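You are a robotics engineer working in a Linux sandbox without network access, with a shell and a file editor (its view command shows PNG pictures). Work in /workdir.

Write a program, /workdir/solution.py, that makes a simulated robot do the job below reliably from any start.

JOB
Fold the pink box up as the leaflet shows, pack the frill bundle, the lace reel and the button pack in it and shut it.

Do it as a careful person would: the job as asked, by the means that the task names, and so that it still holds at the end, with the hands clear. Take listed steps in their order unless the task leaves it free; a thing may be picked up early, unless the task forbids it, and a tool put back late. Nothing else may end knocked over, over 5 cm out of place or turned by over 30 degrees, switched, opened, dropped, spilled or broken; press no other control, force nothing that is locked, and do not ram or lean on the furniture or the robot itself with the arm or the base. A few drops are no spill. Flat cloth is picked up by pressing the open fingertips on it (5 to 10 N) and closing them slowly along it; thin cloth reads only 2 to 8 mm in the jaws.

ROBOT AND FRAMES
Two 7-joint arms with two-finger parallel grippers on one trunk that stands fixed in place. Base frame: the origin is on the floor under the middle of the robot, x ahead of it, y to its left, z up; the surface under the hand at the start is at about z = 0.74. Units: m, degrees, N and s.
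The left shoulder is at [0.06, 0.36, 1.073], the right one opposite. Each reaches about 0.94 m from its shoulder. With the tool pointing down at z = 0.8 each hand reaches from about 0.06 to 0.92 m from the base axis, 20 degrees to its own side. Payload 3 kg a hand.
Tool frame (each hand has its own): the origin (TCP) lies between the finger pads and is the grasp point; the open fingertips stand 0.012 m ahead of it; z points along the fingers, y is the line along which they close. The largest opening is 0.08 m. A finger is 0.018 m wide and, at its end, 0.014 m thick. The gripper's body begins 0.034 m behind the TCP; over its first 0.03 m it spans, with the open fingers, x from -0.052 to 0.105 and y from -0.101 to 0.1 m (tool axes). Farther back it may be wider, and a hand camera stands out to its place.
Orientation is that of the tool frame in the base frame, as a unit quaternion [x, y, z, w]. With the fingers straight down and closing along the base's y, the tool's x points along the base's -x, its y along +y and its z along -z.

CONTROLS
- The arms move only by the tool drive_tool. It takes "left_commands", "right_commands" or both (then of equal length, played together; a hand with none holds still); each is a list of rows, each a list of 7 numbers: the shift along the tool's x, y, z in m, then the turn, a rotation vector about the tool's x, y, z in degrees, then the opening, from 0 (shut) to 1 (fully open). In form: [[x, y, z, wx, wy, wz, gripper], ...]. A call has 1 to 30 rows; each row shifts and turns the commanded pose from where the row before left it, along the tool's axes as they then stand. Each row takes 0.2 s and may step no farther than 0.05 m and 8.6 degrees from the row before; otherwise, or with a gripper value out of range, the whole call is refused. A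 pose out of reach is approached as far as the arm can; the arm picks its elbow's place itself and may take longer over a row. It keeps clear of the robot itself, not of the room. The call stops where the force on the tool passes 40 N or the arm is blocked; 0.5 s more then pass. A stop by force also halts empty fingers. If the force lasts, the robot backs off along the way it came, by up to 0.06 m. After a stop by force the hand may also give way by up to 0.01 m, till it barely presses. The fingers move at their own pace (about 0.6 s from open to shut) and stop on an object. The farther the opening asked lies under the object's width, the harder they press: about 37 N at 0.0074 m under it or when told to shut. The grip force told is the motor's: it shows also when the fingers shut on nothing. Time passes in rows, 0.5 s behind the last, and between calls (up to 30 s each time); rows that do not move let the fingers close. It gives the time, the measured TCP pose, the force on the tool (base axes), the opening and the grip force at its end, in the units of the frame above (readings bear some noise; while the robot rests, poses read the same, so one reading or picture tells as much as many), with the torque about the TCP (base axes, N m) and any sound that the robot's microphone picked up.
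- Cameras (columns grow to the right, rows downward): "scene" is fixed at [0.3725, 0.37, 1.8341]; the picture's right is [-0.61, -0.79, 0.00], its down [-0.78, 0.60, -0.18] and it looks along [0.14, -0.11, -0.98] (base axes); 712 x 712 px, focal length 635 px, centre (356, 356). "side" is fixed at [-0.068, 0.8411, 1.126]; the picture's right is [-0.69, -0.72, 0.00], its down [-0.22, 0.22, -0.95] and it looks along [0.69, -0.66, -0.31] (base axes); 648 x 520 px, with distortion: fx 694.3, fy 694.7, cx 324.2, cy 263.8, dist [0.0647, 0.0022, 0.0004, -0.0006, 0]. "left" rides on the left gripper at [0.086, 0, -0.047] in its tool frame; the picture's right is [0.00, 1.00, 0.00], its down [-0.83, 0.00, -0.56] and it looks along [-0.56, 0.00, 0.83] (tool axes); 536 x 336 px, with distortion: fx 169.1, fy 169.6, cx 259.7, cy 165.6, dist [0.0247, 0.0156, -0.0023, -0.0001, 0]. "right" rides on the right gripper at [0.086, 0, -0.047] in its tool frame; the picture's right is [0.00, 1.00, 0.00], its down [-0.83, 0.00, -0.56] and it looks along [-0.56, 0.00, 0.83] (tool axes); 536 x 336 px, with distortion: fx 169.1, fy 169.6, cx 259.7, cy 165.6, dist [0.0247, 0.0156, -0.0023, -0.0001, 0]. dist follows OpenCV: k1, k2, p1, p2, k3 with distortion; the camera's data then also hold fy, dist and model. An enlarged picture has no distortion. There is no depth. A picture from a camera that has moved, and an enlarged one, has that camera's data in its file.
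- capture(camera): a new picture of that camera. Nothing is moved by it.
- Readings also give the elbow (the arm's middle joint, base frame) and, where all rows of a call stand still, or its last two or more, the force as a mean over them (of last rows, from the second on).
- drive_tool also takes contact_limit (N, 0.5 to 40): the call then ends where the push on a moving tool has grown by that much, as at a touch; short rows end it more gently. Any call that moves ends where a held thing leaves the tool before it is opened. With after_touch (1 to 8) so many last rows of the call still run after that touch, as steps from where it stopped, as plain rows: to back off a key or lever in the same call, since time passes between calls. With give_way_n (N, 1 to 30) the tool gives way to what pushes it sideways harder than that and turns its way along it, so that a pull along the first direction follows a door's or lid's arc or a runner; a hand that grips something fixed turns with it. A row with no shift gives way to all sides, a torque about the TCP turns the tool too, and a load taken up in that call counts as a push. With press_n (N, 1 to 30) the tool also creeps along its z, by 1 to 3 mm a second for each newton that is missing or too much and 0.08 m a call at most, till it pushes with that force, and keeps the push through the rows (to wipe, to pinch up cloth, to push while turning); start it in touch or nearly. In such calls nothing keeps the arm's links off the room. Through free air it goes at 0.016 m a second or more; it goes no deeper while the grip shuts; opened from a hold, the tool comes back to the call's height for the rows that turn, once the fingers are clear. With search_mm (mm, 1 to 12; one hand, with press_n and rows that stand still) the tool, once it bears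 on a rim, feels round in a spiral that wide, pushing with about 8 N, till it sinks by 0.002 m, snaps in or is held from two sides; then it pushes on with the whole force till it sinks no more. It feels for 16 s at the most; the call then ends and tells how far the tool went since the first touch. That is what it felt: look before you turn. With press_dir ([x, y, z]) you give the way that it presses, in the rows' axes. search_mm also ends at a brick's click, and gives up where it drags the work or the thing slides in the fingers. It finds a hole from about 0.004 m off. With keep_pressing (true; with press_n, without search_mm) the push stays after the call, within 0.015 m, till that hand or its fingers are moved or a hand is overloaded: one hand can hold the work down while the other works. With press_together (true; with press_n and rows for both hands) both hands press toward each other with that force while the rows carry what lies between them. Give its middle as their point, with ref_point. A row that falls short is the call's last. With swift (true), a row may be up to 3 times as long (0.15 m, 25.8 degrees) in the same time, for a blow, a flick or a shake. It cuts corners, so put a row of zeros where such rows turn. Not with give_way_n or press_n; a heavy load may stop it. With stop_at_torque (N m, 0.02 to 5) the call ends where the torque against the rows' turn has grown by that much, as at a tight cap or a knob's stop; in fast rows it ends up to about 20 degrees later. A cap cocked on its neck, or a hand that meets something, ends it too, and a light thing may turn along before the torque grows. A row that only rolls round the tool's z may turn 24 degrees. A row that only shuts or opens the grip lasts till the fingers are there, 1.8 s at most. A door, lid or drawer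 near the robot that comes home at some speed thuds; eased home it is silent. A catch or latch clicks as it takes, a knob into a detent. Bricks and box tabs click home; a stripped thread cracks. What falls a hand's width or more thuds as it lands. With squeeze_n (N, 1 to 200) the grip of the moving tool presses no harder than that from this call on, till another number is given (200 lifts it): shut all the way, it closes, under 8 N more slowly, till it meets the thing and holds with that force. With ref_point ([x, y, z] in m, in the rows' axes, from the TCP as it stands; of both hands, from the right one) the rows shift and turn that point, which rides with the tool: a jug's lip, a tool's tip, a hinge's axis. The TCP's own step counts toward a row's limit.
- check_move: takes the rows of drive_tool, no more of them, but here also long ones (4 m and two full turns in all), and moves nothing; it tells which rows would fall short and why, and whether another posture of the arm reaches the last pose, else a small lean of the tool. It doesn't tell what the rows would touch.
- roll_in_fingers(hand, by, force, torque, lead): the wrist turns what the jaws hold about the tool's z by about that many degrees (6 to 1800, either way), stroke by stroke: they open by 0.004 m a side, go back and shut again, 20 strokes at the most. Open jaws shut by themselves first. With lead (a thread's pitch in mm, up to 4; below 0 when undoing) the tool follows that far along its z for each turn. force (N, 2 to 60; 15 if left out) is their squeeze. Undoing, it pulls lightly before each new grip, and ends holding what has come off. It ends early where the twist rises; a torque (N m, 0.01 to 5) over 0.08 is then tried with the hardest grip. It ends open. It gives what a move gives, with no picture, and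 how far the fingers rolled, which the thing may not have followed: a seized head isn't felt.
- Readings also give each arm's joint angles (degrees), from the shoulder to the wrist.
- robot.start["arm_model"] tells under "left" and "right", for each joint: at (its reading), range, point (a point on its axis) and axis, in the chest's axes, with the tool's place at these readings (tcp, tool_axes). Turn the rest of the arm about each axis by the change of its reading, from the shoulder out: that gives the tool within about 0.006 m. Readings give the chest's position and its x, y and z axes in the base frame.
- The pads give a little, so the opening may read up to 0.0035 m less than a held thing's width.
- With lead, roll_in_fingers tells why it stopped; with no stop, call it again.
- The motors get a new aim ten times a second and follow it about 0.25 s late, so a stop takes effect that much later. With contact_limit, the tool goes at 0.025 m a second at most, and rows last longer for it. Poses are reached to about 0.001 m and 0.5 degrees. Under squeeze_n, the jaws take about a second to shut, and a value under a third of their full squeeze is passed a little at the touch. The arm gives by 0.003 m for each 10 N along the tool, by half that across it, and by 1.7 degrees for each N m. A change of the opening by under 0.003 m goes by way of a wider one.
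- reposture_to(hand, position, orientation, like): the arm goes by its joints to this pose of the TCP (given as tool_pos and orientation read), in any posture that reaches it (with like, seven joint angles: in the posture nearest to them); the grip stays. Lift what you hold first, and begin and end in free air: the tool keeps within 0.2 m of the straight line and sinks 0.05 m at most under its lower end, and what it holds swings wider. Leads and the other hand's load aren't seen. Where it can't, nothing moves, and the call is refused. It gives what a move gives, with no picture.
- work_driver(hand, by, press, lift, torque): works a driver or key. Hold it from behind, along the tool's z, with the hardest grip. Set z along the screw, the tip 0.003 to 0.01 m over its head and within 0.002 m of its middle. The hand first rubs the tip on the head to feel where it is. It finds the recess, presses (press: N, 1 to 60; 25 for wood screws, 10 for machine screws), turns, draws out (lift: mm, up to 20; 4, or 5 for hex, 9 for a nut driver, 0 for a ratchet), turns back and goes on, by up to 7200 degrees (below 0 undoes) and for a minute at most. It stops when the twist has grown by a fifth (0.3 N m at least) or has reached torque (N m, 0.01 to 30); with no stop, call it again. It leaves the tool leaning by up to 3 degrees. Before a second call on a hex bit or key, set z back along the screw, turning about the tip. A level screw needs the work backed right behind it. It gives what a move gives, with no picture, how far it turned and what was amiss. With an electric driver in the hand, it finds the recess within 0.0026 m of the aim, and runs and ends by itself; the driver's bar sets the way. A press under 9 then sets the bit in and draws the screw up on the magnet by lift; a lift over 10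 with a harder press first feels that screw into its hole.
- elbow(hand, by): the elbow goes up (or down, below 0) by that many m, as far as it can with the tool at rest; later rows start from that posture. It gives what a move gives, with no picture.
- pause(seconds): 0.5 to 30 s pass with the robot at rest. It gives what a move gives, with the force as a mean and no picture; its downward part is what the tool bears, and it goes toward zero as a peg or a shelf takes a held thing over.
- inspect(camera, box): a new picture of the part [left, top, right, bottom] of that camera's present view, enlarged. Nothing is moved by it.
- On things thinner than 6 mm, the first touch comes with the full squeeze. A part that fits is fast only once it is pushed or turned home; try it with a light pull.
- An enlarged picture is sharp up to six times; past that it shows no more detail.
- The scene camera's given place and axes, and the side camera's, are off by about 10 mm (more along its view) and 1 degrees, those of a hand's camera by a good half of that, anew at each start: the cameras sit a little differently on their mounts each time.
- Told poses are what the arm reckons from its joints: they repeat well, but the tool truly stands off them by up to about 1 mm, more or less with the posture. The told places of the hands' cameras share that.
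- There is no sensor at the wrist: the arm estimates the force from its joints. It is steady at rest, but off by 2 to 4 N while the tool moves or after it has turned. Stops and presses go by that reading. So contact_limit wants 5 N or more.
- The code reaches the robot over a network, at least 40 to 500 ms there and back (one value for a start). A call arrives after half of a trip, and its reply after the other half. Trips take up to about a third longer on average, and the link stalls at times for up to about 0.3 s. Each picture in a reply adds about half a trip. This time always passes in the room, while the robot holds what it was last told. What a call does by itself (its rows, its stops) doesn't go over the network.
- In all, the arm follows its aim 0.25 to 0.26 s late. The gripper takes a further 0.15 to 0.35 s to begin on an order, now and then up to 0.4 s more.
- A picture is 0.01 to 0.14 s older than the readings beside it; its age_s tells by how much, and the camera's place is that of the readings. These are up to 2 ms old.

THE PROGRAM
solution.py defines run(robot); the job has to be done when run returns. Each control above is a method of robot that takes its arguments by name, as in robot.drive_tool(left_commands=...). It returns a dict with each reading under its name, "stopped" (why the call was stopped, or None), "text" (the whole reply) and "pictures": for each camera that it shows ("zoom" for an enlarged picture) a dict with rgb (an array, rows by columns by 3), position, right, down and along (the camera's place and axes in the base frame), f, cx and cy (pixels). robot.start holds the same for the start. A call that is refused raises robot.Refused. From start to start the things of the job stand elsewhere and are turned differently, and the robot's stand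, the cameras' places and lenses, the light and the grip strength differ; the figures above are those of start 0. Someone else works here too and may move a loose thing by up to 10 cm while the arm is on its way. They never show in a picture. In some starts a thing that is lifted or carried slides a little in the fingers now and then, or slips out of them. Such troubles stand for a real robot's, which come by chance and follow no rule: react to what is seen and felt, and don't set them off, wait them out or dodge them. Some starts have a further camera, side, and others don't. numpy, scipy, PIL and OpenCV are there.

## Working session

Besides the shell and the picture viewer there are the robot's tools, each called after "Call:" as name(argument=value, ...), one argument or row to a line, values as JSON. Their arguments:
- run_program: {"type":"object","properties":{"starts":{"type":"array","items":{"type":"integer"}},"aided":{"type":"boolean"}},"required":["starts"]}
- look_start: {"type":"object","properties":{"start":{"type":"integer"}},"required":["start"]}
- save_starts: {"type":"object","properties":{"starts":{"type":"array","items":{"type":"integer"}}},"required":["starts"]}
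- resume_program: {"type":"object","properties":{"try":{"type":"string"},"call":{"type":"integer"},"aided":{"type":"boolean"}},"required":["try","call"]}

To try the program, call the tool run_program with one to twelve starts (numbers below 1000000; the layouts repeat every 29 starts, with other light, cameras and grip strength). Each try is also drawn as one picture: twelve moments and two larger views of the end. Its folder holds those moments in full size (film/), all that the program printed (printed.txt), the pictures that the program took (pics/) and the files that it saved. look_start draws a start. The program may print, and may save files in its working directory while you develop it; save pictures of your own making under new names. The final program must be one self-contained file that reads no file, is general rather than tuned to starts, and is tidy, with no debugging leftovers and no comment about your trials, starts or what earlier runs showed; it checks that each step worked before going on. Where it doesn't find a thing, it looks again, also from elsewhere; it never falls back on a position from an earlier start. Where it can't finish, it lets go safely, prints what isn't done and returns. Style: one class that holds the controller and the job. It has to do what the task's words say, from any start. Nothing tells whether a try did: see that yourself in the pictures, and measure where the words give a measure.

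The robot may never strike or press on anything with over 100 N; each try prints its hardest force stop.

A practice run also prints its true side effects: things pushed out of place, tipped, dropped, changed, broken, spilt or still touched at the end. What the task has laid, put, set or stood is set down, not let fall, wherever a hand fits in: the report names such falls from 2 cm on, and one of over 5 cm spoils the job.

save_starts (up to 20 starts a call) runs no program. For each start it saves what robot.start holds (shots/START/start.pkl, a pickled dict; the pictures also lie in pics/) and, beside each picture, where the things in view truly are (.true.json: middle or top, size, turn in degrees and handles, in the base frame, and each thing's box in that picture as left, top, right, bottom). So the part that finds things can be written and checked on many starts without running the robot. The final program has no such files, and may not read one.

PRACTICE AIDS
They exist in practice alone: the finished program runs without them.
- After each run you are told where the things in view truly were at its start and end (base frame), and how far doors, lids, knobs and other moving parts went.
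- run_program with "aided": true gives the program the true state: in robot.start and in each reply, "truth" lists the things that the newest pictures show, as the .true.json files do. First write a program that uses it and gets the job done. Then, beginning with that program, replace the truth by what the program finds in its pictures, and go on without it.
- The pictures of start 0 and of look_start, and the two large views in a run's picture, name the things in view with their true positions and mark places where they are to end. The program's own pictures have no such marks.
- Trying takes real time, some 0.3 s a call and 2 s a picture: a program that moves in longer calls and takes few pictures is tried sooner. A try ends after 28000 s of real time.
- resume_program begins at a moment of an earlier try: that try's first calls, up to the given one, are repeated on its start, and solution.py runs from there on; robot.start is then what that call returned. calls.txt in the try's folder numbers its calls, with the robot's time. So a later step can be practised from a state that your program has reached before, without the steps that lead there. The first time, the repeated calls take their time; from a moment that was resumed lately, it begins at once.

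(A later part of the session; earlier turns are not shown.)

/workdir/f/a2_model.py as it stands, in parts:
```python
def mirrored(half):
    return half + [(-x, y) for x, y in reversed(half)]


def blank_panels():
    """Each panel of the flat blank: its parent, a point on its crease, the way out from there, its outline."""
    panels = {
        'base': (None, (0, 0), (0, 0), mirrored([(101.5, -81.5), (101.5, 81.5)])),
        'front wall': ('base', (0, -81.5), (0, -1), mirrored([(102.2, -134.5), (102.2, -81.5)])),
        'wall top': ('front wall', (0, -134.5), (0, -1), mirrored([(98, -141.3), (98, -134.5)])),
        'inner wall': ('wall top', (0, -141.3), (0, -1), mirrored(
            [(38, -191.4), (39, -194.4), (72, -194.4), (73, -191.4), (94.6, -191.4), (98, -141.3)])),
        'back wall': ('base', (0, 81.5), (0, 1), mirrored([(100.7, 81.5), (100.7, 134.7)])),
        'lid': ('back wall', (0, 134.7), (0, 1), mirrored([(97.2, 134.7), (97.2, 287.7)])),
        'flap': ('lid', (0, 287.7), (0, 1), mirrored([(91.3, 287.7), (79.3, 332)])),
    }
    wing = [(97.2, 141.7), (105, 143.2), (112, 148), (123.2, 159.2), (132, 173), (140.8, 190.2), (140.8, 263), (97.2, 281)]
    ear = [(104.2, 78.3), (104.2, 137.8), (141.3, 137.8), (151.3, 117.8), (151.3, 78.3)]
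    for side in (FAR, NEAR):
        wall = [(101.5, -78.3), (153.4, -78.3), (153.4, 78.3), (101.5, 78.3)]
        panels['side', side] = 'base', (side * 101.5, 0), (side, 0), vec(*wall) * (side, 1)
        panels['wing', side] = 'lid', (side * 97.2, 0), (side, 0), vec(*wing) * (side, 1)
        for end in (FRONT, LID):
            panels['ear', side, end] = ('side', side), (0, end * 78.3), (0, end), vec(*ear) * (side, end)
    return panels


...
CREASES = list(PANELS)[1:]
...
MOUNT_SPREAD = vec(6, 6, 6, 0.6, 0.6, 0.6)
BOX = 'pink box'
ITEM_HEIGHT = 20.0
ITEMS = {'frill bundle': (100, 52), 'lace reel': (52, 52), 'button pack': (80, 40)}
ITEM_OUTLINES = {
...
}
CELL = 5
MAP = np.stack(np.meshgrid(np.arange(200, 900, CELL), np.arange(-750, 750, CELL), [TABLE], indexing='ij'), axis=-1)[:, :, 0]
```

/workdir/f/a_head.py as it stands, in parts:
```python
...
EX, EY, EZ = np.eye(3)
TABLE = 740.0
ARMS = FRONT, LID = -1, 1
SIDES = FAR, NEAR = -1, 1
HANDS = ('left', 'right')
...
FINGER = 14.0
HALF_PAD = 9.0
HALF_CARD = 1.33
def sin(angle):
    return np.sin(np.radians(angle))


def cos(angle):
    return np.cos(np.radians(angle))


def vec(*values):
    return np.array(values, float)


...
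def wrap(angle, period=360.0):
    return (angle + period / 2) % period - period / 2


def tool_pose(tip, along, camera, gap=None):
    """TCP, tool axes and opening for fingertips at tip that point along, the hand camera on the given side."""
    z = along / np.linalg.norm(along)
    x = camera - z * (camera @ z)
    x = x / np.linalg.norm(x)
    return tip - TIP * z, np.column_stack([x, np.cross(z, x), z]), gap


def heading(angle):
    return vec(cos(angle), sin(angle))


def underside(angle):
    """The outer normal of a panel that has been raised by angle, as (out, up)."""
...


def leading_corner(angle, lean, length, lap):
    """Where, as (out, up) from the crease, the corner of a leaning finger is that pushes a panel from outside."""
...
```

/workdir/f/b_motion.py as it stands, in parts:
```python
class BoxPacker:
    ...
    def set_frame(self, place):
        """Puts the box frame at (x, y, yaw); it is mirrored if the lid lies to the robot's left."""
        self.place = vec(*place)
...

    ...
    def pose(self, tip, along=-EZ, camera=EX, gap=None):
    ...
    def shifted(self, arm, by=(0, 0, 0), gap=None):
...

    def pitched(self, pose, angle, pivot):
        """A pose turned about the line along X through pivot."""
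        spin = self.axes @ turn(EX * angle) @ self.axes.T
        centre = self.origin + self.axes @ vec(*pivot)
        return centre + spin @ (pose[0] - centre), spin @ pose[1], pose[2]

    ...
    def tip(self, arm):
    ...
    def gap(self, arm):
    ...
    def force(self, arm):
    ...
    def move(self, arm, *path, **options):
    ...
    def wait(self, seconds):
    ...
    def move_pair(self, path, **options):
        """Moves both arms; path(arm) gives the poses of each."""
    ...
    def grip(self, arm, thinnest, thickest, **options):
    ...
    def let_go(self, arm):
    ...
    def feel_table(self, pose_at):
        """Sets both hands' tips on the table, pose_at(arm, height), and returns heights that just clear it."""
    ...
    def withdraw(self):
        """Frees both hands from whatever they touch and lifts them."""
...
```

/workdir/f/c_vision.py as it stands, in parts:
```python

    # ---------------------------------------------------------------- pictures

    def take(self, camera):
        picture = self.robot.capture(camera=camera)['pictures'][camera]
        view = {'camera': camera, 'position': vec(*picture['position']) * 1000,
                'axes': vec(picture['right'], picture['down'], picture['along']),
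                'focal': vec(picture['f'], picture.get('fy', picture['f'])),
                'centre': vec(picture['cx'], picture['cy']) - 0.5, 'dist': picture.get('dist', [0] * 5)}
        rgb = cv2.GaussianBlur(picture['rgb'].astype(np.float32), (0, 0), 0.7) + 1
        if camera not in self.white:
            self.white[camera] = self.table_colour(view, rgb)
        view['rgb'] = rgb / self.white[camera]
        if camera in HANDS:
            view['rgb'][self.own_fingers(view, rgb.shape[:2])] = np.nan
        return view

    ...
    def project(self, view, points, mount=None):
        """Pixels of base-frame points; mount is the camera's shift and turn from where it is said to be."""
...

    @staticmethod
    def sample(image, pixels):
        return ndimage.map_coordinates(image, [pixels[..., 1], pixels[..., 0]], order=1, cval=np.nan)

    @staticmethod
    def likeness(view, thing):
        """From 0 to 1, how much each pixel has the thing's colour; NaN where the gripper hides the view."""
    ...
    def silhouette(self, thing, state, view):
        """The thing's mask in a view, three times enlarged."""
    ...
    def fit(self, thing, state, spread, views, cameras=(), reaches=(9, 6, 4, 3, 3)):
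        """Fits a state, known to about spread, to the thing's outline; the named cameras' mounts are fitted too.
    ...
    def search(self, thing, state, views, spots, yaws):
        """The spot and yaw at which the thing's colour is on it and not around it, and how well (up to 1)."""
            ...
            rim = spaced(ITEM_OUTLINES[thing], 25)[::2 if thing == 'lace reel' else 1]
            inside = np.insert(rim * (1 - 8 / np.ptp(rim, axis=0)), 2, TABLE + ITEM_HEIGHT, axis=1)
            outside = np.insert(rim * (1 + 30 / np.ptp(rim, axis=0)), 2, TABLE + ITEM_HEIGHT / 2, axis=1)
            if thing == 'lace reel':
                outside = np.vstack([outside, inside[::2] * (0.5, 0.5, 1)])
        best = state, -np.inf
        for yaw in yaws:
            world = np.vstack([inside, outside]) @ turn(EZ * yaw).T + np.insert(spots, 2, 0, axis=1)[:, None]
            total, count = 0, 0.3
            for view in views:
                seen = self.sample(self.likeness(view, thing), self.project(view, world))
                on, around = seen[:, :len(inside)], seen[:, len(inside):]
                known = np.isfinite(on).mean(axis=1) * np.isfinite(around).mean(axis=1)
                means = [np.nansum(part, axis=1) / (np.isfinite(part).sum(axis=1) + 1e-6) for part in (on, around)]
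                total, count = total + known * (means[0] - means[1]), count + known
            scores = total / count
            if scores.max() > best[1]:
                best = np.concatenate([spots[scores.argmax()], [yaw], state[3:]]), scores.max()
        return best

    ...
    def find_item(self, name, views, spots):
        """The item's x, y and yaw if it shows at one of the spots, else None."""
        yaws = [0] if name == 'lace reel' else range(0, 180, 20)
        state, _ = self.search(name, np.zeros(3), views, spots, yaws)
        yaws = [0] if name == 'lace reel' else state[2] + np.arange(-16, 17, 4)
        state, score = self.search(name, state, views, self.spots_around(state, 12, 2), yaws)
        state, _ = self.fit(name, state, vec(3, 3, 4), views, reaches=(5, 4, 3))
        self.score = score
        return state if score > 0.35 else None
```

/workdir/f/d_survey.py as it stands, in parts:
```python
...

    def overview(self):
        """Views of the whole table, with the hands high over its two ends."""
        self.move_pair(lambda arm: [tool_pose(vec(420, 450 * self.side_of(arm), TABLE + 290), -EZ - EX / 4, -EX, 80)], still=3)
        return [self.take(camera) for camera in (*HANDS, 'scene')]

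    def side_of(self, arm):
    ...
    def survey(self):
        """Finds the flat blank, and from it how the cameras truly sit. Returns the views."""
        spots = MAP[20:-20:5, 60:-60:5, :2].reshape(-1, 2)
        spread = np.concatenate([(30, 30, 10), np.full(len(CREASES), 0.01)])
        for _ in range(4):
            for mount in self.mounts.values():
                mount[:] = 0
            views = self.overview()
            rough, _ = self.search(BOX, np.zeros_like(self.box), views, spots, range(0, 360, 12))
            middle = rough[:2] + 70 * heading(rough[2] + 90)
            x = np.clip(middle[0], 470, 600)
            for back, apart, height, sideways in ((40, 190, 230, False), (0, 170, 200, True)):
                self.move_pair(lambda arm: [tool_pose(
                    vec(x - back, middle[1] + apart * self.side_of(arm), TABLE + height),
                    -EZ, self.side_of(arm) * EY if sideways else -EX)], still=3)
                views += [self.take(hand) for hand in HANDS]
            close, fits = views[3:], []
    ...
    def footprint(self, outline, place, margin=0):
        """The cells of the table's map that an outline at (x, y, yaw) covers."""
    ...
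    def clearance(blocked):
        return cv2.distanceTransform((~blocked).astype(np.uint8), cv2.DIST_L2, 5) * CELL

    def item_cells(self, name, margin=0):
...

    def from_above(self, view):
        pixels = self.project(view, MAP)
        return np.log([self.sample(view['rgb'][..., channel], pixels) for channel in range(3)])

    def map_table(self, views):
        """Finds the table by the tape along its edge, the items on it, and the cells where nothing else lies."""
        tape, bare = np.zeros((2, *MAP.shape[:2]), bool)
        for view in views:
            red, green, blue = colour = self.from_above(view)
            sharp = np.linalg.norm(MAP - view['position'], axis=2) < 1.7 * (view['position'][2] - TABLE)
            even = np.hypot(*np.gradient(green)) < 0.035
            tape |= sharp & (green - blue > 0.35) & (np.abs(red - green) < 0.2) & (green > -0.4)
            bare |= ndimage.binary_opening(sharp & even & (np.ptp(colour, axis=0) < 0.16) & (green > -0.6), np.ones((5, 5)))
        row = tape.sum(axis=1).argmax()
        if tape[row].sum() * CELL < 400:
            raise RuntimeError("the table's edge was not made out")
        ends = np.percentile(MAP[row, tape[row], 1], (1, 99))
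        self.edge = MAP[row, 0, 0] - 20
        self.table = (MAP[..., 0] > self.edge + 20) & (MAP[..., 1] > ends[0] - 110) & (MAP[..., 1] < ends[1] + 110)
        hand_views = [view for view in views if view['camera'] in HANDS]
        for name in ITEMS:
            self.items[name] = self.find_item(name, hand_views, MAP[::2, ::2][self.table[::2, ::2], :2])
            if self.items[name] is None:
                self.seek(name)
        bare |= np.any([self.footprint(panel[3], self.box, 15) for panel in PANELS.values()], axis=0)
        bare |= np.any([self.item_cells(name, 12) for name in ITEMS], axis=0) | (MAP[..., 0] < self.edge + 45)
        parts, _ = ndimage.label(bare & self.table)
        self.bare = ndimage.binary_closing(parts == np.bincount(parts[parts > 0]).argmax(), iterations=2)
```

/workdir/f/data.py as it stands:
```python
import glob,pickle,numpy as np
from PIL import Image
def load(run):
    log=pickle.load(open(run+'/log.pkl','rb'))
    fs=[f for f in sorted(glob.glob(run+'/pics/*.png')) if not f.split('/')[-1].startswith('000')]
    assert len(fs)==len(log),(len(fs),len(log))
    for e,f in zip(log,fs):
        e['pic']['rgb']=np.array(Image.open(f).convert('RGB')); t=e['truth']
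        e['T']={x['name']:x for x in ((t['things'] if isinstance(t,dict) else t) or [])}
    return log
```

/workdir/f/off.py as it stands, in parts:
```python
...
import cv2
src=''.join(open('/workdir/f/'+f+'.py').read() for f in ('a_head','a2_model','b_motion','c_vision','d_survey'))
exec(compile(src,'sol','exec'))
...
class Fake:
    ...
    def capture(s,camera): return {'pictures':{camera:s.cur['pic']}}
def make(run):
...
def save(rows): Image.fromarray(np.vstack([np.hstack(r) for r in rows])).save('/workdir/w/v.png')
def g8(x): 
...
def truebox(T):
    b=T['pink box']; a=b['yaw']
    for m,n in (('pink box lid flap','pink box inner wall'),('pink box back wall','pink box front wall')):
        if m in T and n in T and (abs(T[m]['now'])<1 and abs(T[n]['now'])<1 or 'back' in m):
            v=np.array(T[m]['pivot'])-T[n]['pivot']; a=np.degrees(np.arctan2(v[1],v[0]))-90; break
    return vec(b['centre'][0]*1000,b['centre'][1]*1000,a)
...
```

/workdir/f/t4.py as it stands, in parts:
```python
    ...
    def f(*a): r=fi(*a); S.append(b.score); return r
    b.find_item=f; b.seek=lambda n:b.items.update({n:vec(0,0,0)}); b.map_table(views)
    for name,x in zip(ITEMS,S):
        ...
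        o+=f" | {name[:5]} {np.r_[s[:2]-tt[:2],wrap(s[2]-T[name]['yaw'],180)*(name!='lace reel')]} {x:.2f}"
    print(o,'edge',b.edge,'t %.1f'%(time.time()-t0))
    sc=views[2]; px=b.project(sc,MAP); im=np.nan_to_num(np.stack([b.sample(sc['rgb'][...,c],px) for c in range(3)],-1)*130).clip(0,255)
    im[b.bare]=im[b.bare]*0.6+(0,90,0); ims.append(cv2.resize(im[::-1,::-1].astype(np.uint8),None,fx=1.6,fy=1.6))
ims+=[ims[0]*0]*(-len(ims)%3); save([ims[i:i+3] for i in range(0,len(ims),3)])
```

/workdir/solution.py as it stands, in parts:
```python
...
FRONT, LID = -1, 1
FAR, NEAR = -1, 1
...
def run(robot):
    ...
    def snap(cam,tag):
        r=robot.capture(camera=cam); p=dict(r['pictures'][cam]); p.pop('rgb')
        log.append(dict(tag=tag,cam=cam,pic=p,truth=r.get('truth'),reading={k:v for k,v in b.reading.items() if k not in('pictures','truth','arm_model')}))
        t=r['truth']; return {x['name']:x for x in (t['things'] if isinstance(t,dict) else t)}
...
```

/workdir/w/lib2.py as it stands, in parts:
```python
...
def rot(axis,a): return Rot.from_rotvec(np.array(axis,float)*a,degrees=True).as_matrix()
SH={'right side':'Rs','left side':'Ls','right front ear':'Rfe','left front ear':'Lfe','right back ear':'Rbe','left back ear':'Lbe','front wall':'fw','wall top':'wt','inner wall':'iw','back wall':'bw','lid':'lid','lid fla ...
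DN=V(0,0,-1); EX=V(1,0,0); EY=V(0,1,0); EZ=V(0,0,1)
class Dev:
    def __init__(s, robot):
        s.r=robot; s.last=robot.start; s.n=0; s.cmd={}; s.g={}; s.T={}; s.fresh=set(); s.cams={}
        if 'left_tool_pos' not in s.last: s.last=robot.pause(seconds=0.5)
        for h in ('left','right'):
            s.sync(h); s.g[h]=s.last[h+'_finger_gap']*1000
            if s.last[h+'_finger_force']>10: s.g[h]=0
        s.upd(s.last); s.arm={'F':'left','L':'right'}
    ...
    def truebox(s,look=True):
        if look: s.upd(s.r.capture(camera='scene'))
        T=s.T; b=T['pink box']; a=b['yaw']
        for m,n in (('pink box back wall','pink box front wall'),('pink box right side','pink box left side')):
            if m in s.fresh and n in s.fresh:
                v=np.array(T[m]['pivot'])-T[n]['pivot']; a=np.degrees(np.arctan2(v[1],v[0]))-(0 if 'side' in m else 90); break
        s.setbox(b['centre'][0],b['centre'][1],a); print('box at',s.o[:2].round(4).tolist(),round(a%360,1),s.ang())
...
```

```bash
cd /workdir && python3 - <<'E'
import re
p='f/c_vision.py'; s=open(p).read()
s=s.replace("""            total, count = 0, 0.3
""","""            total, count = 0, 0.1
""")
s=s.replace("""                known = np.isfinite(on).mean(axis=1) * np.isfinite(around).mean(axis=1)
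""","""                known = np.isfinite(on).mean(axis=1) * np.isfinite(around).mean(axis=1)
                known *= self.steepness(view, world[:, 0]) ** 3
""")
s=s.replace("""    @staticmethod
    def spots_around""","""    @staticmethod
    def steepness(view, points):
        return (view['position'][2] - points[..., 2]) / np.linalg.norm(view['position'] - points, axis=-1)

    @staticmethod
    def spots_around""")
s=s.replace("""        self.score = score
        return state if score > 0.35 else None
""","""        self.score = score
        return state if score > 0.3 else None

    def overlap(self, state, views):
        \"\"\"The pink pixels within the box's silhouette, less the others.\"\"\"
        return sum(np.nansum((2 * self.likeness(view, BOX) - 1) * self.silhouette(BOX, state, view)[1::3, 1::3])
                   for view in views)

    def find_box(self, views, loose):
        \"\"\"Fits the box to the views, trying out the loose creases' angles; True if the pictures bear it out.\"\"\"
        spread = np.concatenate([(10, 10, 4), [10 if name in loose else 3 for name in CREASES]])
        fits = [self.fit(BOX, self.box, spread, views)]
        if fits[0][1] < 0.8:
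            state, _ = self.search(BOX, self.box, views, self.spots_around(self.box, 126, 7),
                                   self.box[2] + np.arange(-30, 31, 3))
            fits.append(self.fit(BOX, state, spread, views, reaches=(12, 9, 6, 4, 3)))
        state = max(fits, key=lambda found: found[1])[0]
        for name in loose:
            index = 3 + CREASES.index(name)
            trials = [np.where(np.arange(len(state)) == index, angle, state) for angle in (state[index], *range(0, 111, 10))]
            gains = vec(*(self.overlap(trial, views) for trial in trials))
            gains[0] += 60
            state = trials[gains.argmax()]
        fits.append(self.fit(BOX, state, spread, views, reaches=(6, 4, 3)))
        state, share = max(fits, key=lambda found: found[1])
        self.share = share
        if share > 0.6:
            self.box = state
            self.set_frame(state[:3])
        return share > 0.6

    def angle(self, crease):
        return self.box[3 + CREASES.index(crease)]

    def expect(self, angles):
        for crease, angle in angles.items():
            self.box[3 + CREASES.index(crease)] = angle

    def look(self, *loose):
        \"\"\"Lifts the hands and puts the box frame on the box as it now stands; loose creases may have any angle.\"\"\"
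        raised = self.angle('back wall') > 15
        for near, rise in ((0, 0), (-50, 60), (50, 110)):
            places = {FRONT: (near, -150, 200 + rise), LID: (near, 260 + 70 * raised, 200 + 30 * raised + rise)}
            self.move_pair(lambda arm: self.lifted(arm, 130) + [self.pose(places[arm], camera=arm * EY, gap=80)], still=3)
            views = [self.take(hand) for hand in HANDS]
            if self.find_box(views, loose):
                return views
            loose = CREASES
        raise RuntimeError('the box was not made out')
""")
open(p,'w').write(s)

p='f/b_motion.py'; s=open(p).read()
s=s.replace("""    def pitched(self""","""    def lifted(self, arm, height):
        \"\"\"The path straight up to a height, empty if the fingertips are higher already.\"\"\"
        rise = height - self.tip(arm)[2]
        return [self.shifted(arm, (0, 0, rise))] if rise > 5 else []

    def pitched(self""")
open(p,'w').write(s)

p='f/d_survey.py'; s=open(p).read()
s=s.replace('''    def overview(self):
        """Views of the whole table, with the hands high over its two ends."""
        self.move_pair(lambda arm: [tool_pose(vec(420, 450 * self.side_of(arm), TABLE + 290), -EZ - EX / 4, -EX, 80)], still=3)
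        return [self.take(camera) for camera in (*HANDS, 'scene')]
''','''    def overview(self, x=420, y=450):
        """Views of the table, with the hands high over it on either side."""
        self.move_pair(lambda arm: self.lifted(arm, 230) + [
            tool_pose(vec(x, y * self.side_of(arm), TABLE + 290), -EZ - EX / 4, -EX, 80)], still=3)
        return [self.take(hand) for hand in HANDS]
''')
s=s.replace("""            views = self.overview()
""","""            views = self.overview() + [self.take('scene')]
""")
s=s.replace("""        return cv2.distanceTransform((~blocked).astype(np.uint8), cv2.DIST_L2, 5) * CELL
""","""        return np.minimum(cv2.distanceTransform((~blocked).astype(np.uint8), cv2.DIST_L2, 5), 1000) * CELL
""")
s=s.replace("""            sharp = np.linalg.norm(MAP - view['position'], axis=2) < 1.7 * (view['position'][2] - TABLE)
""","""            sharp = self.steepness(view, MAP) > 0.59
""")
s=s.replace("""        hand_views = [view for view in views if view['camera'] in HANDS]
        for name in ITEMS:
            self.items[name] = self.find_item(name, hand_views, MAP[::2, ::2][self.table[::2, ::2], :2])
            if self.items[name] is None:
                self.seek(name)
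""","""        for name in ITEMS:
            self.seek(name, [view for view in views if view['camera'] in HANDS])
""")
s=s.replace("""    def from_above(self""","""    def seek(self, name, views=()):
        \"\"\"Finds an item anywhere on the table: in the views if it shows there, else from one place after another.\"\"\"
        spots = MAP[::2, ::2][self.table[::2, ::2], :2]
        found = self.find_item(name, views, spots) if views else None
        for place in ((420, 450), (480, 170), (540, 400), (400, 200)):
            if found is None:
                found = self.find_item(name, self.overview(*place), spots)
        if found is None:
            raise RuntimeError(f'the {name} was not found')
        self.items[name] = found

    def from_above(self""")
open(p,'w').write(s)
E
cat > f/e_items.py <<'E'

    # ---------------------------------------------------------------- carrying the items

    @staticmethod
    def hover(place, camera, height, gap=None):
        """Fingertips down over a place on the table, the hand camera toward the given heading."""
        return tool_pose(vec(place[0], place[1], TABLE + height), -EZ, vec(*heading(camera), 0), gap)

    def arm_for(self, name):
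        return FRONT if self.items[name][1] * self.side_of(FRONT) > 0 else LID

    def easy_heading(self, arm, camera):
        """Of a heading for the hand camera and its opposite, the one that suits the arm's wrist."""
        easy = 170 if self.hand[arm] == 'left' else 220
        return easy + wrap(camera - easy, 180)

    def grasp_heading(self, name):
        """Where the hand camera is to point so that the jaws close across the item with room for the fingers."""
        place, (length, width) = self.items[name], ITEMS[name]
        if length != width:
            return self.easy_heading(self.arm_for(name), place[2])
        room = self.clearance(np.any([self.item_cells(other) for other in ITEMS if other != name], axis=0))
        fingers = mirrored([(HALF_PAD, -55), (HALF_PAD, 55)])
        return max((self.easy_heading(self.arm_for(name), camera) for camera in (180, 210, 150, 240, 120, 270)),
                   key=lambda camera: room[self.footprint(fingers, (*place[:2], camera))].min(initial=15))

    def close_in(self, name):
        """Brings the open fingers just over an item, looking again on the way down, and follows it if it moves."""
        height = 130
        for _ in range(12):
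            arm, place, camera = self.arm_for(name), self.items[name], self.grasp_heading(name)
            rise = self.lifted(arm, height)
            self.move(arm, *rise, self.hover(place, camera, height, 80), still=3, step=40)
            found = self.find_item(name, [self.take(self.hand[arm])], self.spots_around(place, height, 7))
            if found is None and height == 130:
                self.seek(name)
                continue
            steady = found is not None and np.linalg.norm(found[:2] - place[:2]) < (20 if height == 130 else 8)
            if found is not None:
                self.items[name] = found
            if steady and height < 130:
                return arm
            height = 50 if steady else 130
        raise RuntimeError(f'the {name} does not lie where it is seen')

    def pick(self, name):
        """Takes an item in the nearer hand and lifts it a little; returns the arm."""
        arm, width = self.close_in(name), ITEMS[name][1]
        place, camera = self.items[name], self.grasp_heading(name)
        self.move(arm, self.hover(place, camera, 30, min(80, width + 26)), still=1)
        self.move(arm, self.hover(place, camera, GRASP_HEIGHT), contact_limit=8)
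        if self.tip(arm)[2] > GRASP_HEIGHT + 5:
            raise RuntimeError(f'a finger came down on the {name}')
        self.grip(arm, width - 14, width + 5, squeeze_n=25)
        self.move(arm, self.hover(place, camera, 42), step=15)
        self.check_hold(arm, name)
        return arm

    def check_hold(self, arm, name):
        if self.gap(arm) < ITEMS[name][1] - 16:
            raise RuntimeError(f'the {name} slipped from the fingers')

    def set_down(self, arm, name, place, camera, floor=0):
        """Lowers the held item till it rests on a floor that high, and lets go of it."""
        self.check_hold(arm, name)
        self.move(arm, self.hover(place, camera, floor + GRASP_HEIGHT - 1), contact_limit=8)
        rested = self.tip(arm)[2] < floor + GRASP_HEIGHT + 11
        self.items[name] = vec(place[0], place[1], camera)
        if rested:
            self.move(arm, self.shifted(arm, gap=self.gap(arm) + 9), still=3, squeeze_n=200)
        self.move(arm, self.hover(place, camera, 90), step=15)
        return rested

    def free_spot(self, name, zone):
        """The x, y and yaw, outside the zone and on the item's side, that is near and has the most room."""
        side, (length, width) = np.sign(self.items[name][1]), ITEMS[name]
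        others = np.any([self.item_cells(other) for other in ITEMS if other != name], axis=0)
        reach = np.linalg.norm(MAP[..., :2] - (SHOULDER[0], side * SHOULDER[1]), axis=2)
        best = np.inf, None
        for yaw, order in ((0, 1), (90, -1)):
            def lack(blocked, wanted, fingers=0):
                size = np.round(vec(length, width + 2 * fingers)[::order] / CELL).astype(int)
                return np.maximum(wanted - ndimage.minimum_filter(self.clearance(blocked), size), 0)

            cost = (np.linalg.norm(MAP[..., :2] - self.items[name][:2], axis=2) + 20 * lack(zone, 20) + 300 * lack(zone, 5)
                    + 30 * lack(others, 20, 30) + 1000 * lack(others, 5) + 1000 * lack(~self.bare, 10, 25)
                    + 5 * lack(~self.bare & self.table, 70) + 4 * np.maximum(np.abs(reach - 500) - 130, 0)
                    + 1e5 * (MAP[..., 1] * side < 0))
            if cost.min() < best[0]:
                best = cost.min(), vec(*MAP.reshape(-1, 3)[cost.argmin(), :2], yaw)
        return best[1]

    def set_aside(self, name, zone):
        spot = self.free_spot(name, zone)
        arm = self.pick(name)
        camera = self.easy_heading(arm, spot[2])
        self.move(arm, self.hover(spot, camera, 42), step=25, swing=6)
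        if not self.set_down(arm, name, spot, camera):
            raise RuntimeError(f'the {name} met something as it was set aside')
E
cat > f/f_fold.py <<'E'

    # ---------------------------------------------------------------- bringing the blank within reach

    def choose_bench(self):
        """The x at which the box is folded: clear of the table's edge and of what stands behind."""
        behind = ~self.bare & self.table & (np.abs(MAP[..., 1]) < 280) & (MAP[..., 0] > self.edge + 250)
        rows = MAP[behind.sum(axis=1) * CELL > 80, 0, 0]
        self.bench = max(min(470, rows.min(initial=900) - 250), self.edge + 120, 400)

    def bench_place(self, y):
        return vec(self.bench, y * self.side_of(FRONT), self.place[2] - wrap(self.place[2], 180))

    def clear_way(self):
        """Sets aside the items that lie where the blank will be slid or folded."""
        goal = self.bench_place(80)
        hull = [(x, y * self.side_of(FRONT)) for x, y in WORK_AREA]
        zone = self.footprint(hull, (goal[0], 0, 0))
        for part in np.linspace(0, 1, 9):
            zone |= self.footprint(BLANK_AREA, self.place + part * (goal - self.place))
        for name in ITEMS:
            if (self.item_cells(name) & zone).any():
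                self.attempt(self.set_aside, name, zone)

    def slide_blank(self):
        """Clamps the flat blank between the hands and slides it square in front of the robot."""
        self.look()
        start, goal = self.place, self.bench_place(80)
        ends = {FRONT: -194.4 - HALF_PAD, LID: 332 + HALF_PAD}

        def at(arm, height, clear=12):
            return self.pose((0, ends[arm] + arm * clear, height), camera=arm * EY, gap=80)

        self.move_pair(lambda arm: [at(arm, 90), at(arm, 25)])
        heights = self.feel_table(at)
        self.move_pair(lambda arm: [at(arm, heights[arm], -1)], step=2.5)
        paths = {arm: [] for arm in ARMS}
        for part in np.linspace(0, 1, 21)[1:]:
            self.set_frame(start + part * (goal - start))
            for arm in ARMS:
                paths[arm].append(at(arm, heights[arm], -1))
        self.box[:3] = goal
        self.move_pair(paths.get, step=12, swing=2)
        self.move_pair(lambda arm: [at(arm, heights[arm], 8)], step=4)
        self.look()
        if np.linalg.norm(self.place[:2] - goal[:2]) > 25 or abs(wrap(self.place[2] - goal[2])) > 6:
            raise RuntimeError('the blank did not follow the hands')

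    # ---------------------------------------------------------------- side walls and their ears

    def start_sides(self):
        """Pushes on the edges of both side walls at once, so that they rise from the table."""
        def at(arm, angle, radius, rise=0):
            return self.pose((arm * (101.5 + HALF_PAD + radius * cos(angle)), arm * 25, heights[arm] + rise + radius * sin(angle)))

        heights = {arm: 0 for arm in ARMS}
        self.move_both([self.pose((-170, -25, 150), gap=80)], [self.pose((190, 110, 200), gap=80)])
        self.move_pair(lambda arm: [at(arm, 0, 60, 60), at(arm, 0, 60, 15)])
        heights = self.feel_table(lambda arm, height: at(arm, 0, 60, height))
        self.move_pair(lambda arm: [at(arm, 0, 46)], step=1.5)
        self.move_pair(lambda arm: [at(arm, angle, 46 - max(0, angle - 64) / 5) for angle in range(8, 81, 8)])
        self.wait(4)
        self.move_pair(lambda arm: [at(arm, *stop) for stop in ((65, 48), (50, 54), (35, 62), (35, 75, 80))], step=20)
        self.move_both([self.pose((-170, -90, 170))], [self.pose((170, 190, 190))])
        walls = [('side', side) for side in SIDES]
        self.expect(dict.fromkeys(walls, 44))
        self.look(*walls)
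        if min(map(self.angle, walls)) < 28:
            raise RuntimeError('the side walls did not rise')

    def on_side(self, arm, side, angle, radius, y=0, lean=0, gap=None):
        """The jaws astride a side wall that stands at angle, their tips radius from its crease."""
        up = vec(side * cos(angle), 0, sin(angle))
        return self.pose(vec(side * 101.5, y, HALF_CARD) + radius * up, -up * cos(lean) - arm * EY * sin(lean), arm * EY, gap)

    def grip_side(self, arm, side, angle, radius, y=0, lean=0):
        self.move(arm, self.on_side(arm, side, 90, 110, y, lean, 44), self.on_side(arm, side, angle, 70, y, lean))
        self.move(arm, self.on_side(arm, side, angle, radius, y, lean), step=15)
        self.grip(arm, 1, 6)

    def crease_side(self, side):
        """Bends a side wall so far over that it springs back to nearly upright."""
        arm, wall = side, ('side', side)
        start = max(54, self.angle(wall))
        self.grip_side(arm, side, start, 39)
        self.move(arm, *(self.on_side(arm, side, angle, 39) for angle in np.linspace(start, 132, 13)))
        self.wait(10)
        self.move(arm, *(self.on_side(arm, side, angle, 39) for angle in np.linspace(125, 80, 8)))
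        self.let_go(arm)
        self.expect({wall: 77})
        self.look(wall)
        if self.angle(wall) < 68:
            raise RuntimeError('a side wall did not stay up')

    def fold_ear(self, side, arm):
        """One hand holds the side wall while the other sweeps the ear at its own end inward."""
        ear = 'ear', side, arm

        def at(angle, rise=0):
            along, behind = vec(-side * sin(angle), arm * cos(angle)), vec(side * cos(angle), arm * sin(angle))
            finger = HALF_CARD + FINGER * abs(behind[0]) + HALF_PAD * abs(behind[1])
            place = vec(side * (101.5 + 38 * cos(85)), arm * 78.3) + 40 * along + finger * behind
            return self.pose((*place, 35 + rise), -EZ - arm * EY * sin(8), arm * EY, 0)

        self.move(arm, self.pose((side * 100, arm * 160, 130), camera=arm * EY, gap=0))
        self.grip_side(-arm, side, 85, 36, -arm * 50, 15)
        self.move(arm, at(-12, 70), at(-12), step=30)
        self.move(arm, *map(at, np.linspace(0, 145, 11)), step=12)
        self.wait(4)
        self.move(arm, *map(at, np.linspace(130, 65, 5)), at(65, 70), step=20)
        self.let_go(-arm)
        self.expect({ear: 83})
        self.look(ear)
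        if self.angle(ear) < 55:
            raise RuntimeError('an ear did not stay folded')

    # ---------------------------------------------------------------- the front wall

    def on_front(self, gap, height, lean=0, opening=None):
        """The jaws astride the front wall, the outer finger against it."""
        y, z = vec(-83, height) + gap / 2 * heading(lean)
        return self.pose((-20, y, z), vec(0, sin(lean), -cos(lean)), gap=gap if opening is None else opening)

    def roll_front(self):
        """Raises the front wall and rolls the inner wall over the ears till its tabs click into the base."""
        def pushing(corner, lean):
            y, z = corner - (FINGER + 18) * heading(lean)
            return self.pose((-20, y, z), vec(0, sin(lean), -cos(lean)), gap=36)

        def raising(angle, clear=0, rise=0):
            lean = np.interp(angle, (0, 60, 100), (30, 25, 15))
            out, up = leading_corner(angle, lean, 109.7, 15)
            return pushing(vec(-81.5 - out - clear, HALF_CARD + up + rise), lean)

        def rolling(angle, radius):
            out, up = 6.8 * heading(45 + angle / 2) + radius * heading(angle) + HALF_CARD * underside(angle)
            return pushing(vec(-81.5 - out, 53 + HALF_CARD + up), np.interp(angle, (100, 170), (15, 0)))

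        def tilted(pose, part=1):
            return self.pitched(pose, -14 * part, (0, 81.5, 0))

        self.grip_side(LID, NEAR, 82, 36, 45, 12)
        hold, parts = self.on_side(LID, NEAR, 90, 36, 45, 12), np.linspace(0, 1, 9)[1:]
        self.move(LID, hold)
        self.move(LID, tilted(hold), swing=3)
        self.move(FRONT, tilted(raising(0, 20, 80)), tilted(raising(0, 20)), step=30)
        self.move(FRONT, tilted(raising(0)), step=8)
        self.move_both([tilted(raising(42 * part), 1 - part) for part in parts], [tilted(hold, 1 - part) for part in parts])
        self.move(FRONT, *map(raising, np.linspace(42, 96, 10)))
        self.move(FRONT, *map(rolling, np.linspace(105, 175, 8), np.linspace(35, 27, 8)), step=8)
        self.move(FRONT, self.pose((-20, -72, 57)), self.pose((-20, -72, 46)),
                  self.pose((-20, -66, 40)), self.pose((-20, -66, 25)), step=4)
        self.clicks = 0
        self.move(FRONT, self.on_front(32, 22), self.on_front(28, 18), self.on_front(24, 14), still=3)
        self.move(FRONT, self.on_front(14, 14, opening=0), still=4)
        for _ in range(3):
            if self.clicks < 2:
                self.move(FRONT, self.on_front(12, 14, 10, 0), swing=4)
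                self.move(FRONT, self.on_front(10, 14, -8, 0), self.on_front(10, 14, 0, 0), swing=4)
        self.move(FRONT, self.on_front(10, 14, 0, 0))
        self.expect({'front wall': 90, 'wall top': 90, 'inner wall': 90, ('side', FAR): 89, ('side', NEAR): 89})
        if self.clicks < 2 or not 7 < self.gap(FRONT) < 11:
            raise RuntimeError("the inner wall's tabs did not click home")
        self.let_go(LID)

    # ---------------------------------------------------------------- the job

    def attempt(self, step, *arguments):
        """Runs a step, and again from a fresh look if it fails."""
        for tries_left in (3, 2, 1, 0):
            try:
                return step(*arguments)
            except RuntimeError as trouble:
                if not tries_left:
                    raise
                print(f'{trouble}; trying again.')
                self.withdraw()
                self.look(*CREASES)

    def prepare(self):
        self.map_table(self.survey())
        self.choose_bench()

    def steps(self):
        return [(self.prepare,), (self.clear_way,), (self.slide_blank,), (self.start_sides,),
                (self.crease_side, NEAR), (self.crease_side, FAR),
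                *((self.fold_ear, side, arm) for side in SIDES for arm in (LID, FRONT)),
                (self.roll_front,)]
E
python3 - <<'E'
p='/workdir/f/a2_model.py'; s=open(p).read()
s=s.replace("CELL = 5\n","""GRASP_HEIGHT = 9.0
SHOULDER = (60, 360)
BLANK_AREA = mirrored([(125, -235), (170, -150), (170, 150), (155, 290), (110, 370)])
WORK_AREA = mirrored([(125, -280), (170, -200), (250, -40), (250, 200), (170, 315)])
CELL = 5
""")
open(p,'w').write(s)
E
cat > f/dev.py <<'E'

import pickle, base64, traceback
np.set_printoptions(precision=1, suppress=True, linewidth=200)
SHORT={'front wall':'fw','wall top':'wt','inner wall':'iw','back wall':'bw','lid':'lid','flap':'fl'}
def short(n): return SHORT.get(n) or n[0][0]+'FN'[n[1]>0]+('fb'[n[2]>0] if len(n)>2 else '')
class Proxy:
    def __init__(s,r): s.r=r; s.start=r.start; s.n=0; s.T={}; s.fresh=set(); s.Refused=r.Refused; s.upd(r.start)
    def upd(s,o):
        t=o.get('truth'); s.fresh=set()
        for x in (t['things'] if isinstance(t,dict) else t or []): s.T[x['name']]=x; s.fresh.add(x['name'])
    def __getattr__(s,k):
        f=getattr(s.r,k)
        def g(**kw):
            s.n+=1; o=f(**kw); s.upd(o); s.last=o; return o
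        return g
class Dev(BoxPacker):
    verbose=False; guided=False; tag=''
    def __init__(s,robot,state=None):
        p=Proxy(robot)
        if 'left_tool_pos' not in p.start: p.start=p.pause(seconds=0.5)
        super().__init__(p); s.log=[]; s.snaps={}; s.notes=[]
        if state: s.__dict__.update(pickle.loads(base64.b64decode(state)))
    def snap(s,k):
        s.snaps[k]=(s.robot.n,pickle.dumps({a:v for a,v in s.__dict__.items() if a not in('robot','reading','log','snaps','notes','verbose','guided','tag')}))
    def take(s,camera):
        v=super().take(camera); p=dict(s.robot.last['pictures'][camera]); p.pop('rgb')
        s.log.append(dict(tag=s.tag,cam=camera,pic=p,truth=s.robot.last.get('truth'),box=s.box.copy(),items=dict(s.items),hand=dict(s.hand),white=dict(s.white),mounts={k:m.copy() for k,m in s.mounts.items()},
            reading={k:x for k,x in s.reading.items() if k not in('pictures','truth','arm_model')}))
        return v
    def tname(s,n):
        if isinstance(n,str): return 'pink box '+{'flap':'lid flap'}.get(n,n)
        lr='right' if n[1]*s.side_of(FRONT)>0 else 'left'
        return 'pink box '+lr+{'side':' side','wing':' lid wing'}.get(n[0],' '+('back' if n[-1]>0 else 'front')+' ear')
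    def true(s):
        T=s.robot.T
        if 'pink box' not in T: return None
        b=T['pink box']; a=b['yaw']
        for m,n in (('pink box back wall','pink box front wall'),('pink box right side','pink box left side')):
            if m in s.robot.fresh and n in s.robot.fresh:
                v=np.array(T[m]['pivot'])-T[n]['pivot']; a=np.degrees(np.arctan2(v[1],v[0]))-(0 if 'side' in m else 90); break
        return vec(b['centre'][0]*1000,b['centre'][1]*1000,s.box[2]+wrap(a-s.box[2]),*[T.get(s.tname(n),{}).get('now',np.nan) for n in CREASES])
    def angles(s):
        t=s.true()
        if t is None: return ''
        d=s.axes.T@(vec(*t[:2],TABLE)-s.origin)
        return ' '.join(f'{short(n)}={a:.0f}' for n,a in zip(CREASES,t[3:]) if abs(a)>1.5)+f" |{d[0]:.0f},{d[1]:.0f} y{wrap(t[2]-s.place[2]):.0f} t{s.robot.T['pink box']['tilt']:.0f}"
    def find_box(s,views,loose):
        s.log[-1]['loose']=list(loose); ok=super().find_box(views,loose); t=s.true()
        if t is None: print(f'  look {s.share:.2f}',s.box[:3],' '.join(f'{short(n)}={s.angle(n):.0f}' for n in loose)); return ok
        e=s.box-t; bad=np.abs(e[:2]).max()>2.5 or abs(e[2])>1.2 or not ok
        off=' '.join(f'{short(n)}={a:.0f}/{b:.0f}' for n,a,b in zip(CREASES,s.box[3:],t[3:]) if n in loose and len(loose)<5 or abs(a-b)>(20 if n[0]=='ear' else 8))
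        print(f"  look {s.share:.2f} e{e[:3]} {off}",'BAD'*int(bad))
        if s.guided and (bad or np.nanmax(np.abs(e[3:]))>10): s.box=np.where(np.isnan(t),s.box,t); s.set_frame(t[:3]); return True
        return ok
    def find_item(s,name,views,spots):
        f=super().find_item(name,views,spots); T=s.robot.T.get(name); s.log[-1].setdefault('sought',[]).append(name)
        if f is None: print(f'  {name[:5]} none {s.score:.2f}')
        elif T:
            e=np.r_[f[:2]-np.multiply(T['centre'][:2],1000),wrap(f[2]-T['yaw'],180)*(name!='lace reel')]
            if s.verbose or np.abs(e[:2]).max()>2.5 or abs(e[2])>4: print(f"  {name[:5]} z{views[0]['position'][2]-TABLE:.0f} {s.score:.2f} e{e}")
        return f
    def show(s,tag):
        f=lambda v:','.join('%.0f'%x for x in v).replace('-0,','0,')
        print(f'  {tag}:',*[f"{'FL'[a>0]}({f(s.tip(a))}) F({f(s.force(a))}) g{s.gap(a):.1f}" for a in ARMS],s.angles())
    def move_both(s,front,lid,**kw):
        try: super().move_both(front,lid,**kw)
        except RuntimeError: s.show(f'STOP {s.robot.n}'); print('   ',[l[:150] for l in s.reading['text'].split('\n') if 'short' in l][:1]); raise
        ex=[l[:90] for l in s.reading['text'].split('\n') if 'heard' in l and 'click' not in l]
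        if ex: print('  ',s.robot.n,ex)
        if s.verbose: s.show(s.robot.n)
    def zoom(s,cam='side',p=(0,0,40),half=200):
        s.cams=getattr(s,'cams',{})
        if cam not in s.cams:
            c=dict(s.robot.capture(camera=cam)['pictures'][cam]); c['size']=c.pop('rgb').shape[:2]; s.cams[cam]=c; s.log.append(None)
        c=s.cams[cam]; q=(s.origin+s.axes@vec(*p))/1000-c['position']; z=q@c['along']
        u=q@c['right']/z*c['f']+c['cx']; v=q@c['down']/z*c['f']+c['cy']; d=half/1000/z*c['f']; H,W=c['size']; e=d*H/W
        s.robot.inspect(camera=cam,box=[int(max(0,u-d)),int(max(0,v-e)),int(min(W,u+d)),int(min(H,v+e))]); s.log.append(None)
    def play(s,first=0,last=99,tries=True):
        try:
            for k,(f,*a) in list(enumerate(s.steps()))[first:last]:
                s.snap(k); s.tag=f.__name__; print(k,f.__name__,*[x for x in a],f'@{s.robot.n}')
                s.attempt(f,*a) if tries and k>1 else f(*a)
            s.snap(k+1)
        except RuntimeError as e: print('FAILED',e)
        except Exception: traceback.print_exc()
        s.done()
    def done(s):
        print('t',s.reading['t'],'calls',s.robot.n); pickle.dump(s.log,open('log.pkl','wb')); pickle.dump(s.snaps,open('snaps.pkl','wb'))
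E
cat > f/mk.sh <<'E'
#!/bin/sh
# usage: f/mk.sh main.py [run_prefix step]
cd /workdir; cat f/a_head.py f/a2_model.py f/b_motion.py f/c_vision.py f/d_survey.py f/e_items.py f/f_fold.py $(ls f/g_*.py 2>/dev/null) f/dev.py > solution.py
if [ -n "$2" ]; then python3 - "$2" "$3" >> solution.py <<'P'
import sys,glob,pickle,base64
r=glob.glob('/workdir/runs/%s*'%sys.argv[1])[0]; k=sys.argv[2]; k=int(k) if k.isdigit() else k
n,s=pickle.load(open(r+'/snaps.pkl','rb'))[k]
print('STATE=%r'%base64.b64encode(s)); print(r,'call',n,file=sys.stderr)
P
else echo "STATE=None" >> solution.py; fi
cat $1 >> solution.py; python3 -m py_compile solution.py
E
chmod +x f/mk.sh
cat > f/m1.py <<'E'
def run(robot):
    d=Dev(robot,STATE); d.guided=True; d.play(tries=False)
E
f/mk.sh f/m1.py
sed -i "s/'d_survey'))/'d_survey','e_items','f_fold'))/" f/off.py
python3 - <<'E'
p='/workdir/f/t4.py'; s=open(p).read()
s=s.replace("b.seek=lambda n:b.items.update({n:vec(0,0,0)}); b.map_table(views)","b.map_table(views); b.choose_bench(); plan=[]\n    def aside(step,name,zone): plan.append((name[:5],b.items[name][:2].round(),b.free_spot(name,zone))); b.items[name]=plan[-1][2]; b.zone=zone\n    b.attempt=aside; old=dict(b.items); b.zone=b.bare&False; b.clear_way(); new=b.items; b.items=old")
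s=s.replace("'t %.1f'%(time.time()-t0))","'bench',b.bench,'t %.1f'%(time.time()-t0)); b.items=new")
s=s.replace("+(0,90,0);","+(0,90,0); im[b.zone]=im[b.zone]*0.7+(0,0,70); im[np.any([b.item_cells(n) for n in ITEMS],0)]=(255,255,255);")
open(p,'w').write(s)
E
python3 f/t4.py
```

```text
_start0 box [ 1.7 -0.5 -0.2] t1.7 | frill [ 1.2  0.7 -0.8] 0.60 | lace  [ 0.3 -0.9  0. ] 0.44 | butto [ 0.7 -0.8  0.6] 0.67 edge 350.0 bench 470 t 1.9
start15 box [ 0.8 -1.3 -0.5] t1.7 | frill [ 2.3 -0.9 -5.3] 0.58 | lace  [-2.3 -0.5  0. ] 0.60 | butto [-1.5 -0.4 -0.8] 0.86 edge 250.0 bench 425.0 t 2.2Traceback (most recent call last):
  File "/workdir/f/t4.py", line 11, in <module>
    b.find_item=f; b.map_table(views); b.choose_bench(); plan=[]
                   ~~~~~~~~~~~^^^^^^^
  File "sol", line 628, in map_table
  File "sol", line 603, in seek
  File "sol", line 544, in overview
  File "/workdir/f/t4.py", line 7, in <lambda>
    b.move_pair=lambda *a,**k:None; b.take=lambda c:q.pop(0)
                                                    ~~~~~^^^
IndexError: pop from empty list
```

View /workdir/w/v.png

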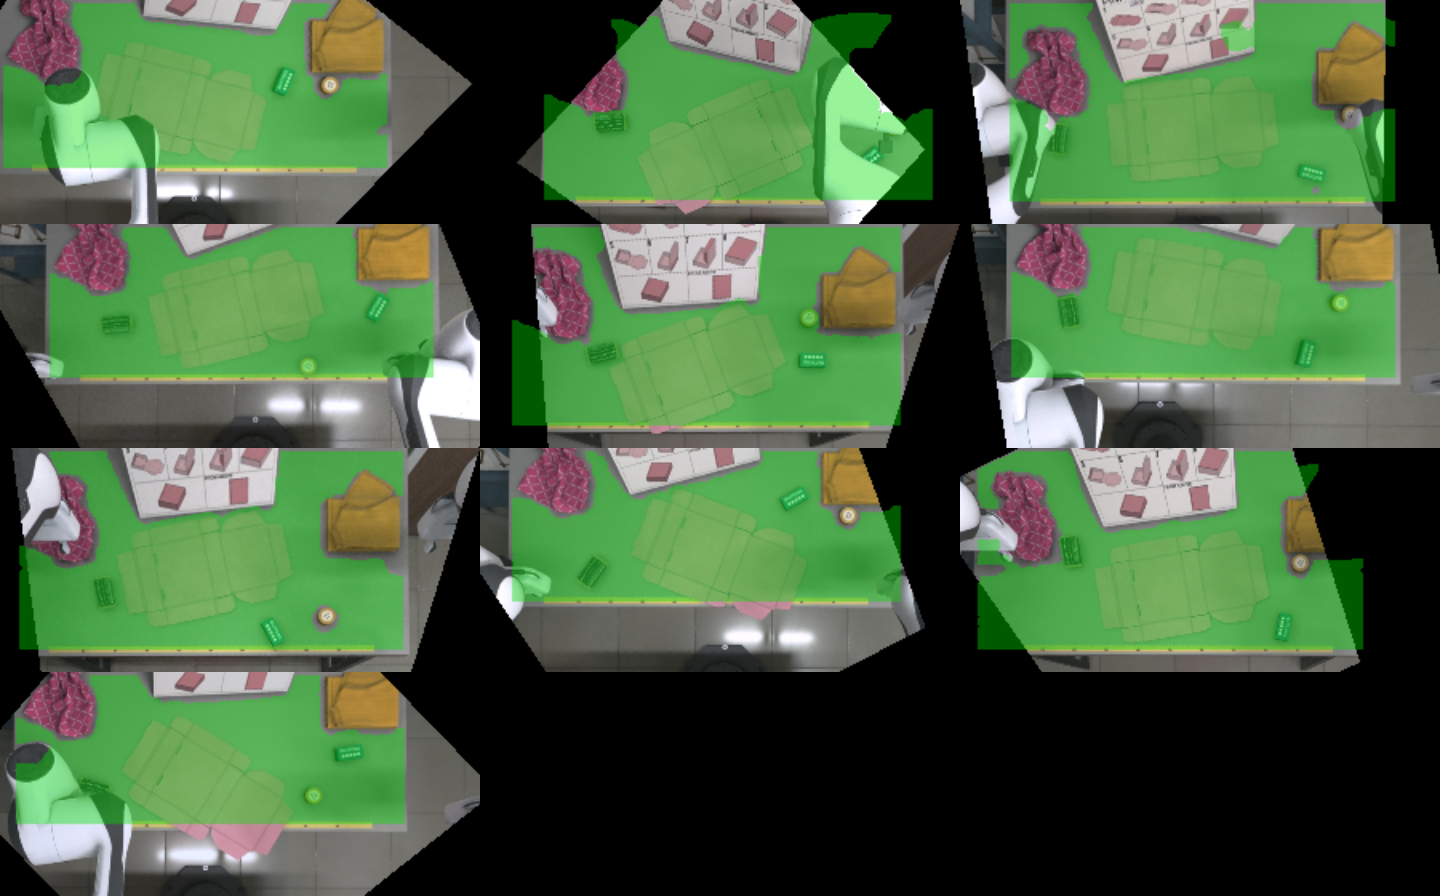

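```bash
cd /workdir && cat > f/t6.py <<'E'
exec(open('/workdir/f/off.py').read())
rows=[]
for run in sorted(glob.glob('runs/033*')):
    b,L,view,T=make(run)
    e=[e for e in L if e['cam']=='right'][0]; v=view(e); c=vec(*T['lace reel']['centre'][:2],0.76)*1000
    g=np.stack(np.meshgrid(np.arange(70,-70,-1.),np.arange(70,-70,-1.),[0],indexing='ij'),-1)[:,:,0]+c
    px=b.project(v,g); im=np.stack([b.sample(v['rgb'][...,k],px) for k in range(3)],-1)
    r,gr,bl=np.moveaxis(im,-1,0); tot=r+gr+bl
    y=(np.minimum(r,gr)-bl)/tot; o=(r-gr)/tot; rad=np.linalg.norm(g[...,:2]-c[:2],axis=-1)
    print(run[-7:],*['%.2f/%.2f/%.1f'%(np.nanmedian(y[m]),np.nanmedian(o[m]),np.nanmedian(tot[m])) for m in [(rad>=a)&(rad<a+4) for a in (0,8,12,16,20,24)]],'cloth',np.round([np.nanmedian(x[(y>0.12)&(rad>45)]) if ((y>0.12)&(rad>45)).any() else 0 for x in (y*100,o*100,tot)],1))
    rows.append(np.vstack([np.nan_to_num(im*130).clip(0,255).astype(np.uint8),g8(b.sample(b.likeness(v,'lace reel'),px))]))
save([rows])
E
python3 f/t6.py
```

```text
_start0 nan/nan/nan nan/nan/nan nan/nan/nan nan/nan/nan 0.11/0.06/3.6 0.11/0.06/3.1 cloth [17.8  8.   2.5]
start15 0.01/0.01/4.5 0.02/0.01/4.6 0.05/0.02/4.4 0.10/0.05/3.8 0.10/0.05/3.5 0.11/0.05/3.1 cloth [12.4  4.8  1.9]
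start17 0.03/0.01/3.3 0.03/0.01/3.4 0.05/0.02/3.2 0.09/0.04/2.8 0.09/0.04/2.5 0.10/0.04/2.2 cloth [20.2  8.3  2. ]
_start2 0.08/0.03/4.0 0.07/0.03/3.3 0.03/0.01/3.1 0.03/0.01/3.0 0.03/0.01/3.0 0.03/0.01/3.0 cloth [14.6  3.4  3.7]
start20 0.03/0.01/3.7 0.03/0.01/3.4 0.03/0.01/3.4 0.05/0.02/3.4 0.06/0.03/2.9 0.07/0.03/2.6 cloth [18.6  8.   2. ]
start25 0.03/0.01/4.2 0.04/0.02/4.5 0.06/0.03/4.4 0.08/0.04/3.8 0.08/0.04/3.3 0.09/0.05/2.9 cloth [18.4  7.9  2.3]
start28 0.09/0.04/3.9 0.09/0.05/3.3 0.05/0.03/3.1 0.03/0.01/2.8 0.03/0.01/2.7 0.02/0.01/2.8 cloth [0 0 0]
_start6 0.02/0.01/4.8 0.03/0.02/4.7 0.06/0.03/4.5 0.11/0.05/4.0 0.11/0.06/3.4 0.10/0.05/2.9 cloth [17.9  8.8  2.5]
_start8 0.03/0.01/3.2 0.03/0.01/3.5 0.05/0.02/3.5 0.09/0.04/3.1 0.10/0.04/2.6 0.10/0.04/2.1 cloth [19.5  8.   2. ]
_start9 0.03/0.01/4.1 0.04/0.02/3.8 0.07/0.04/3.7 0.05/0.03/3.1 0.05/0.02/2.9 0.03/0.02/2.9 cloth [0 0 0]/workdir/f/t6.py:10: RuntimeWarning: All-NaN slice encountered
  print(run[-7:],*['%.2f/%.2f/%.1f'%(np.nanmedian(y[m]),np.nanmedian(o[m]),np.nanmedian(tot[m])) for m in [(rad>=a)&(rad<a+4) for a in (0,8,12,16,20,24)]],'cloth',np.round([np.nanmedian(x[(y>0.12)&(rad>45)]) if ((y>0.12)&(rad>45)).any() else 0 for x in (y*100,o*100,tot)],1))
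```

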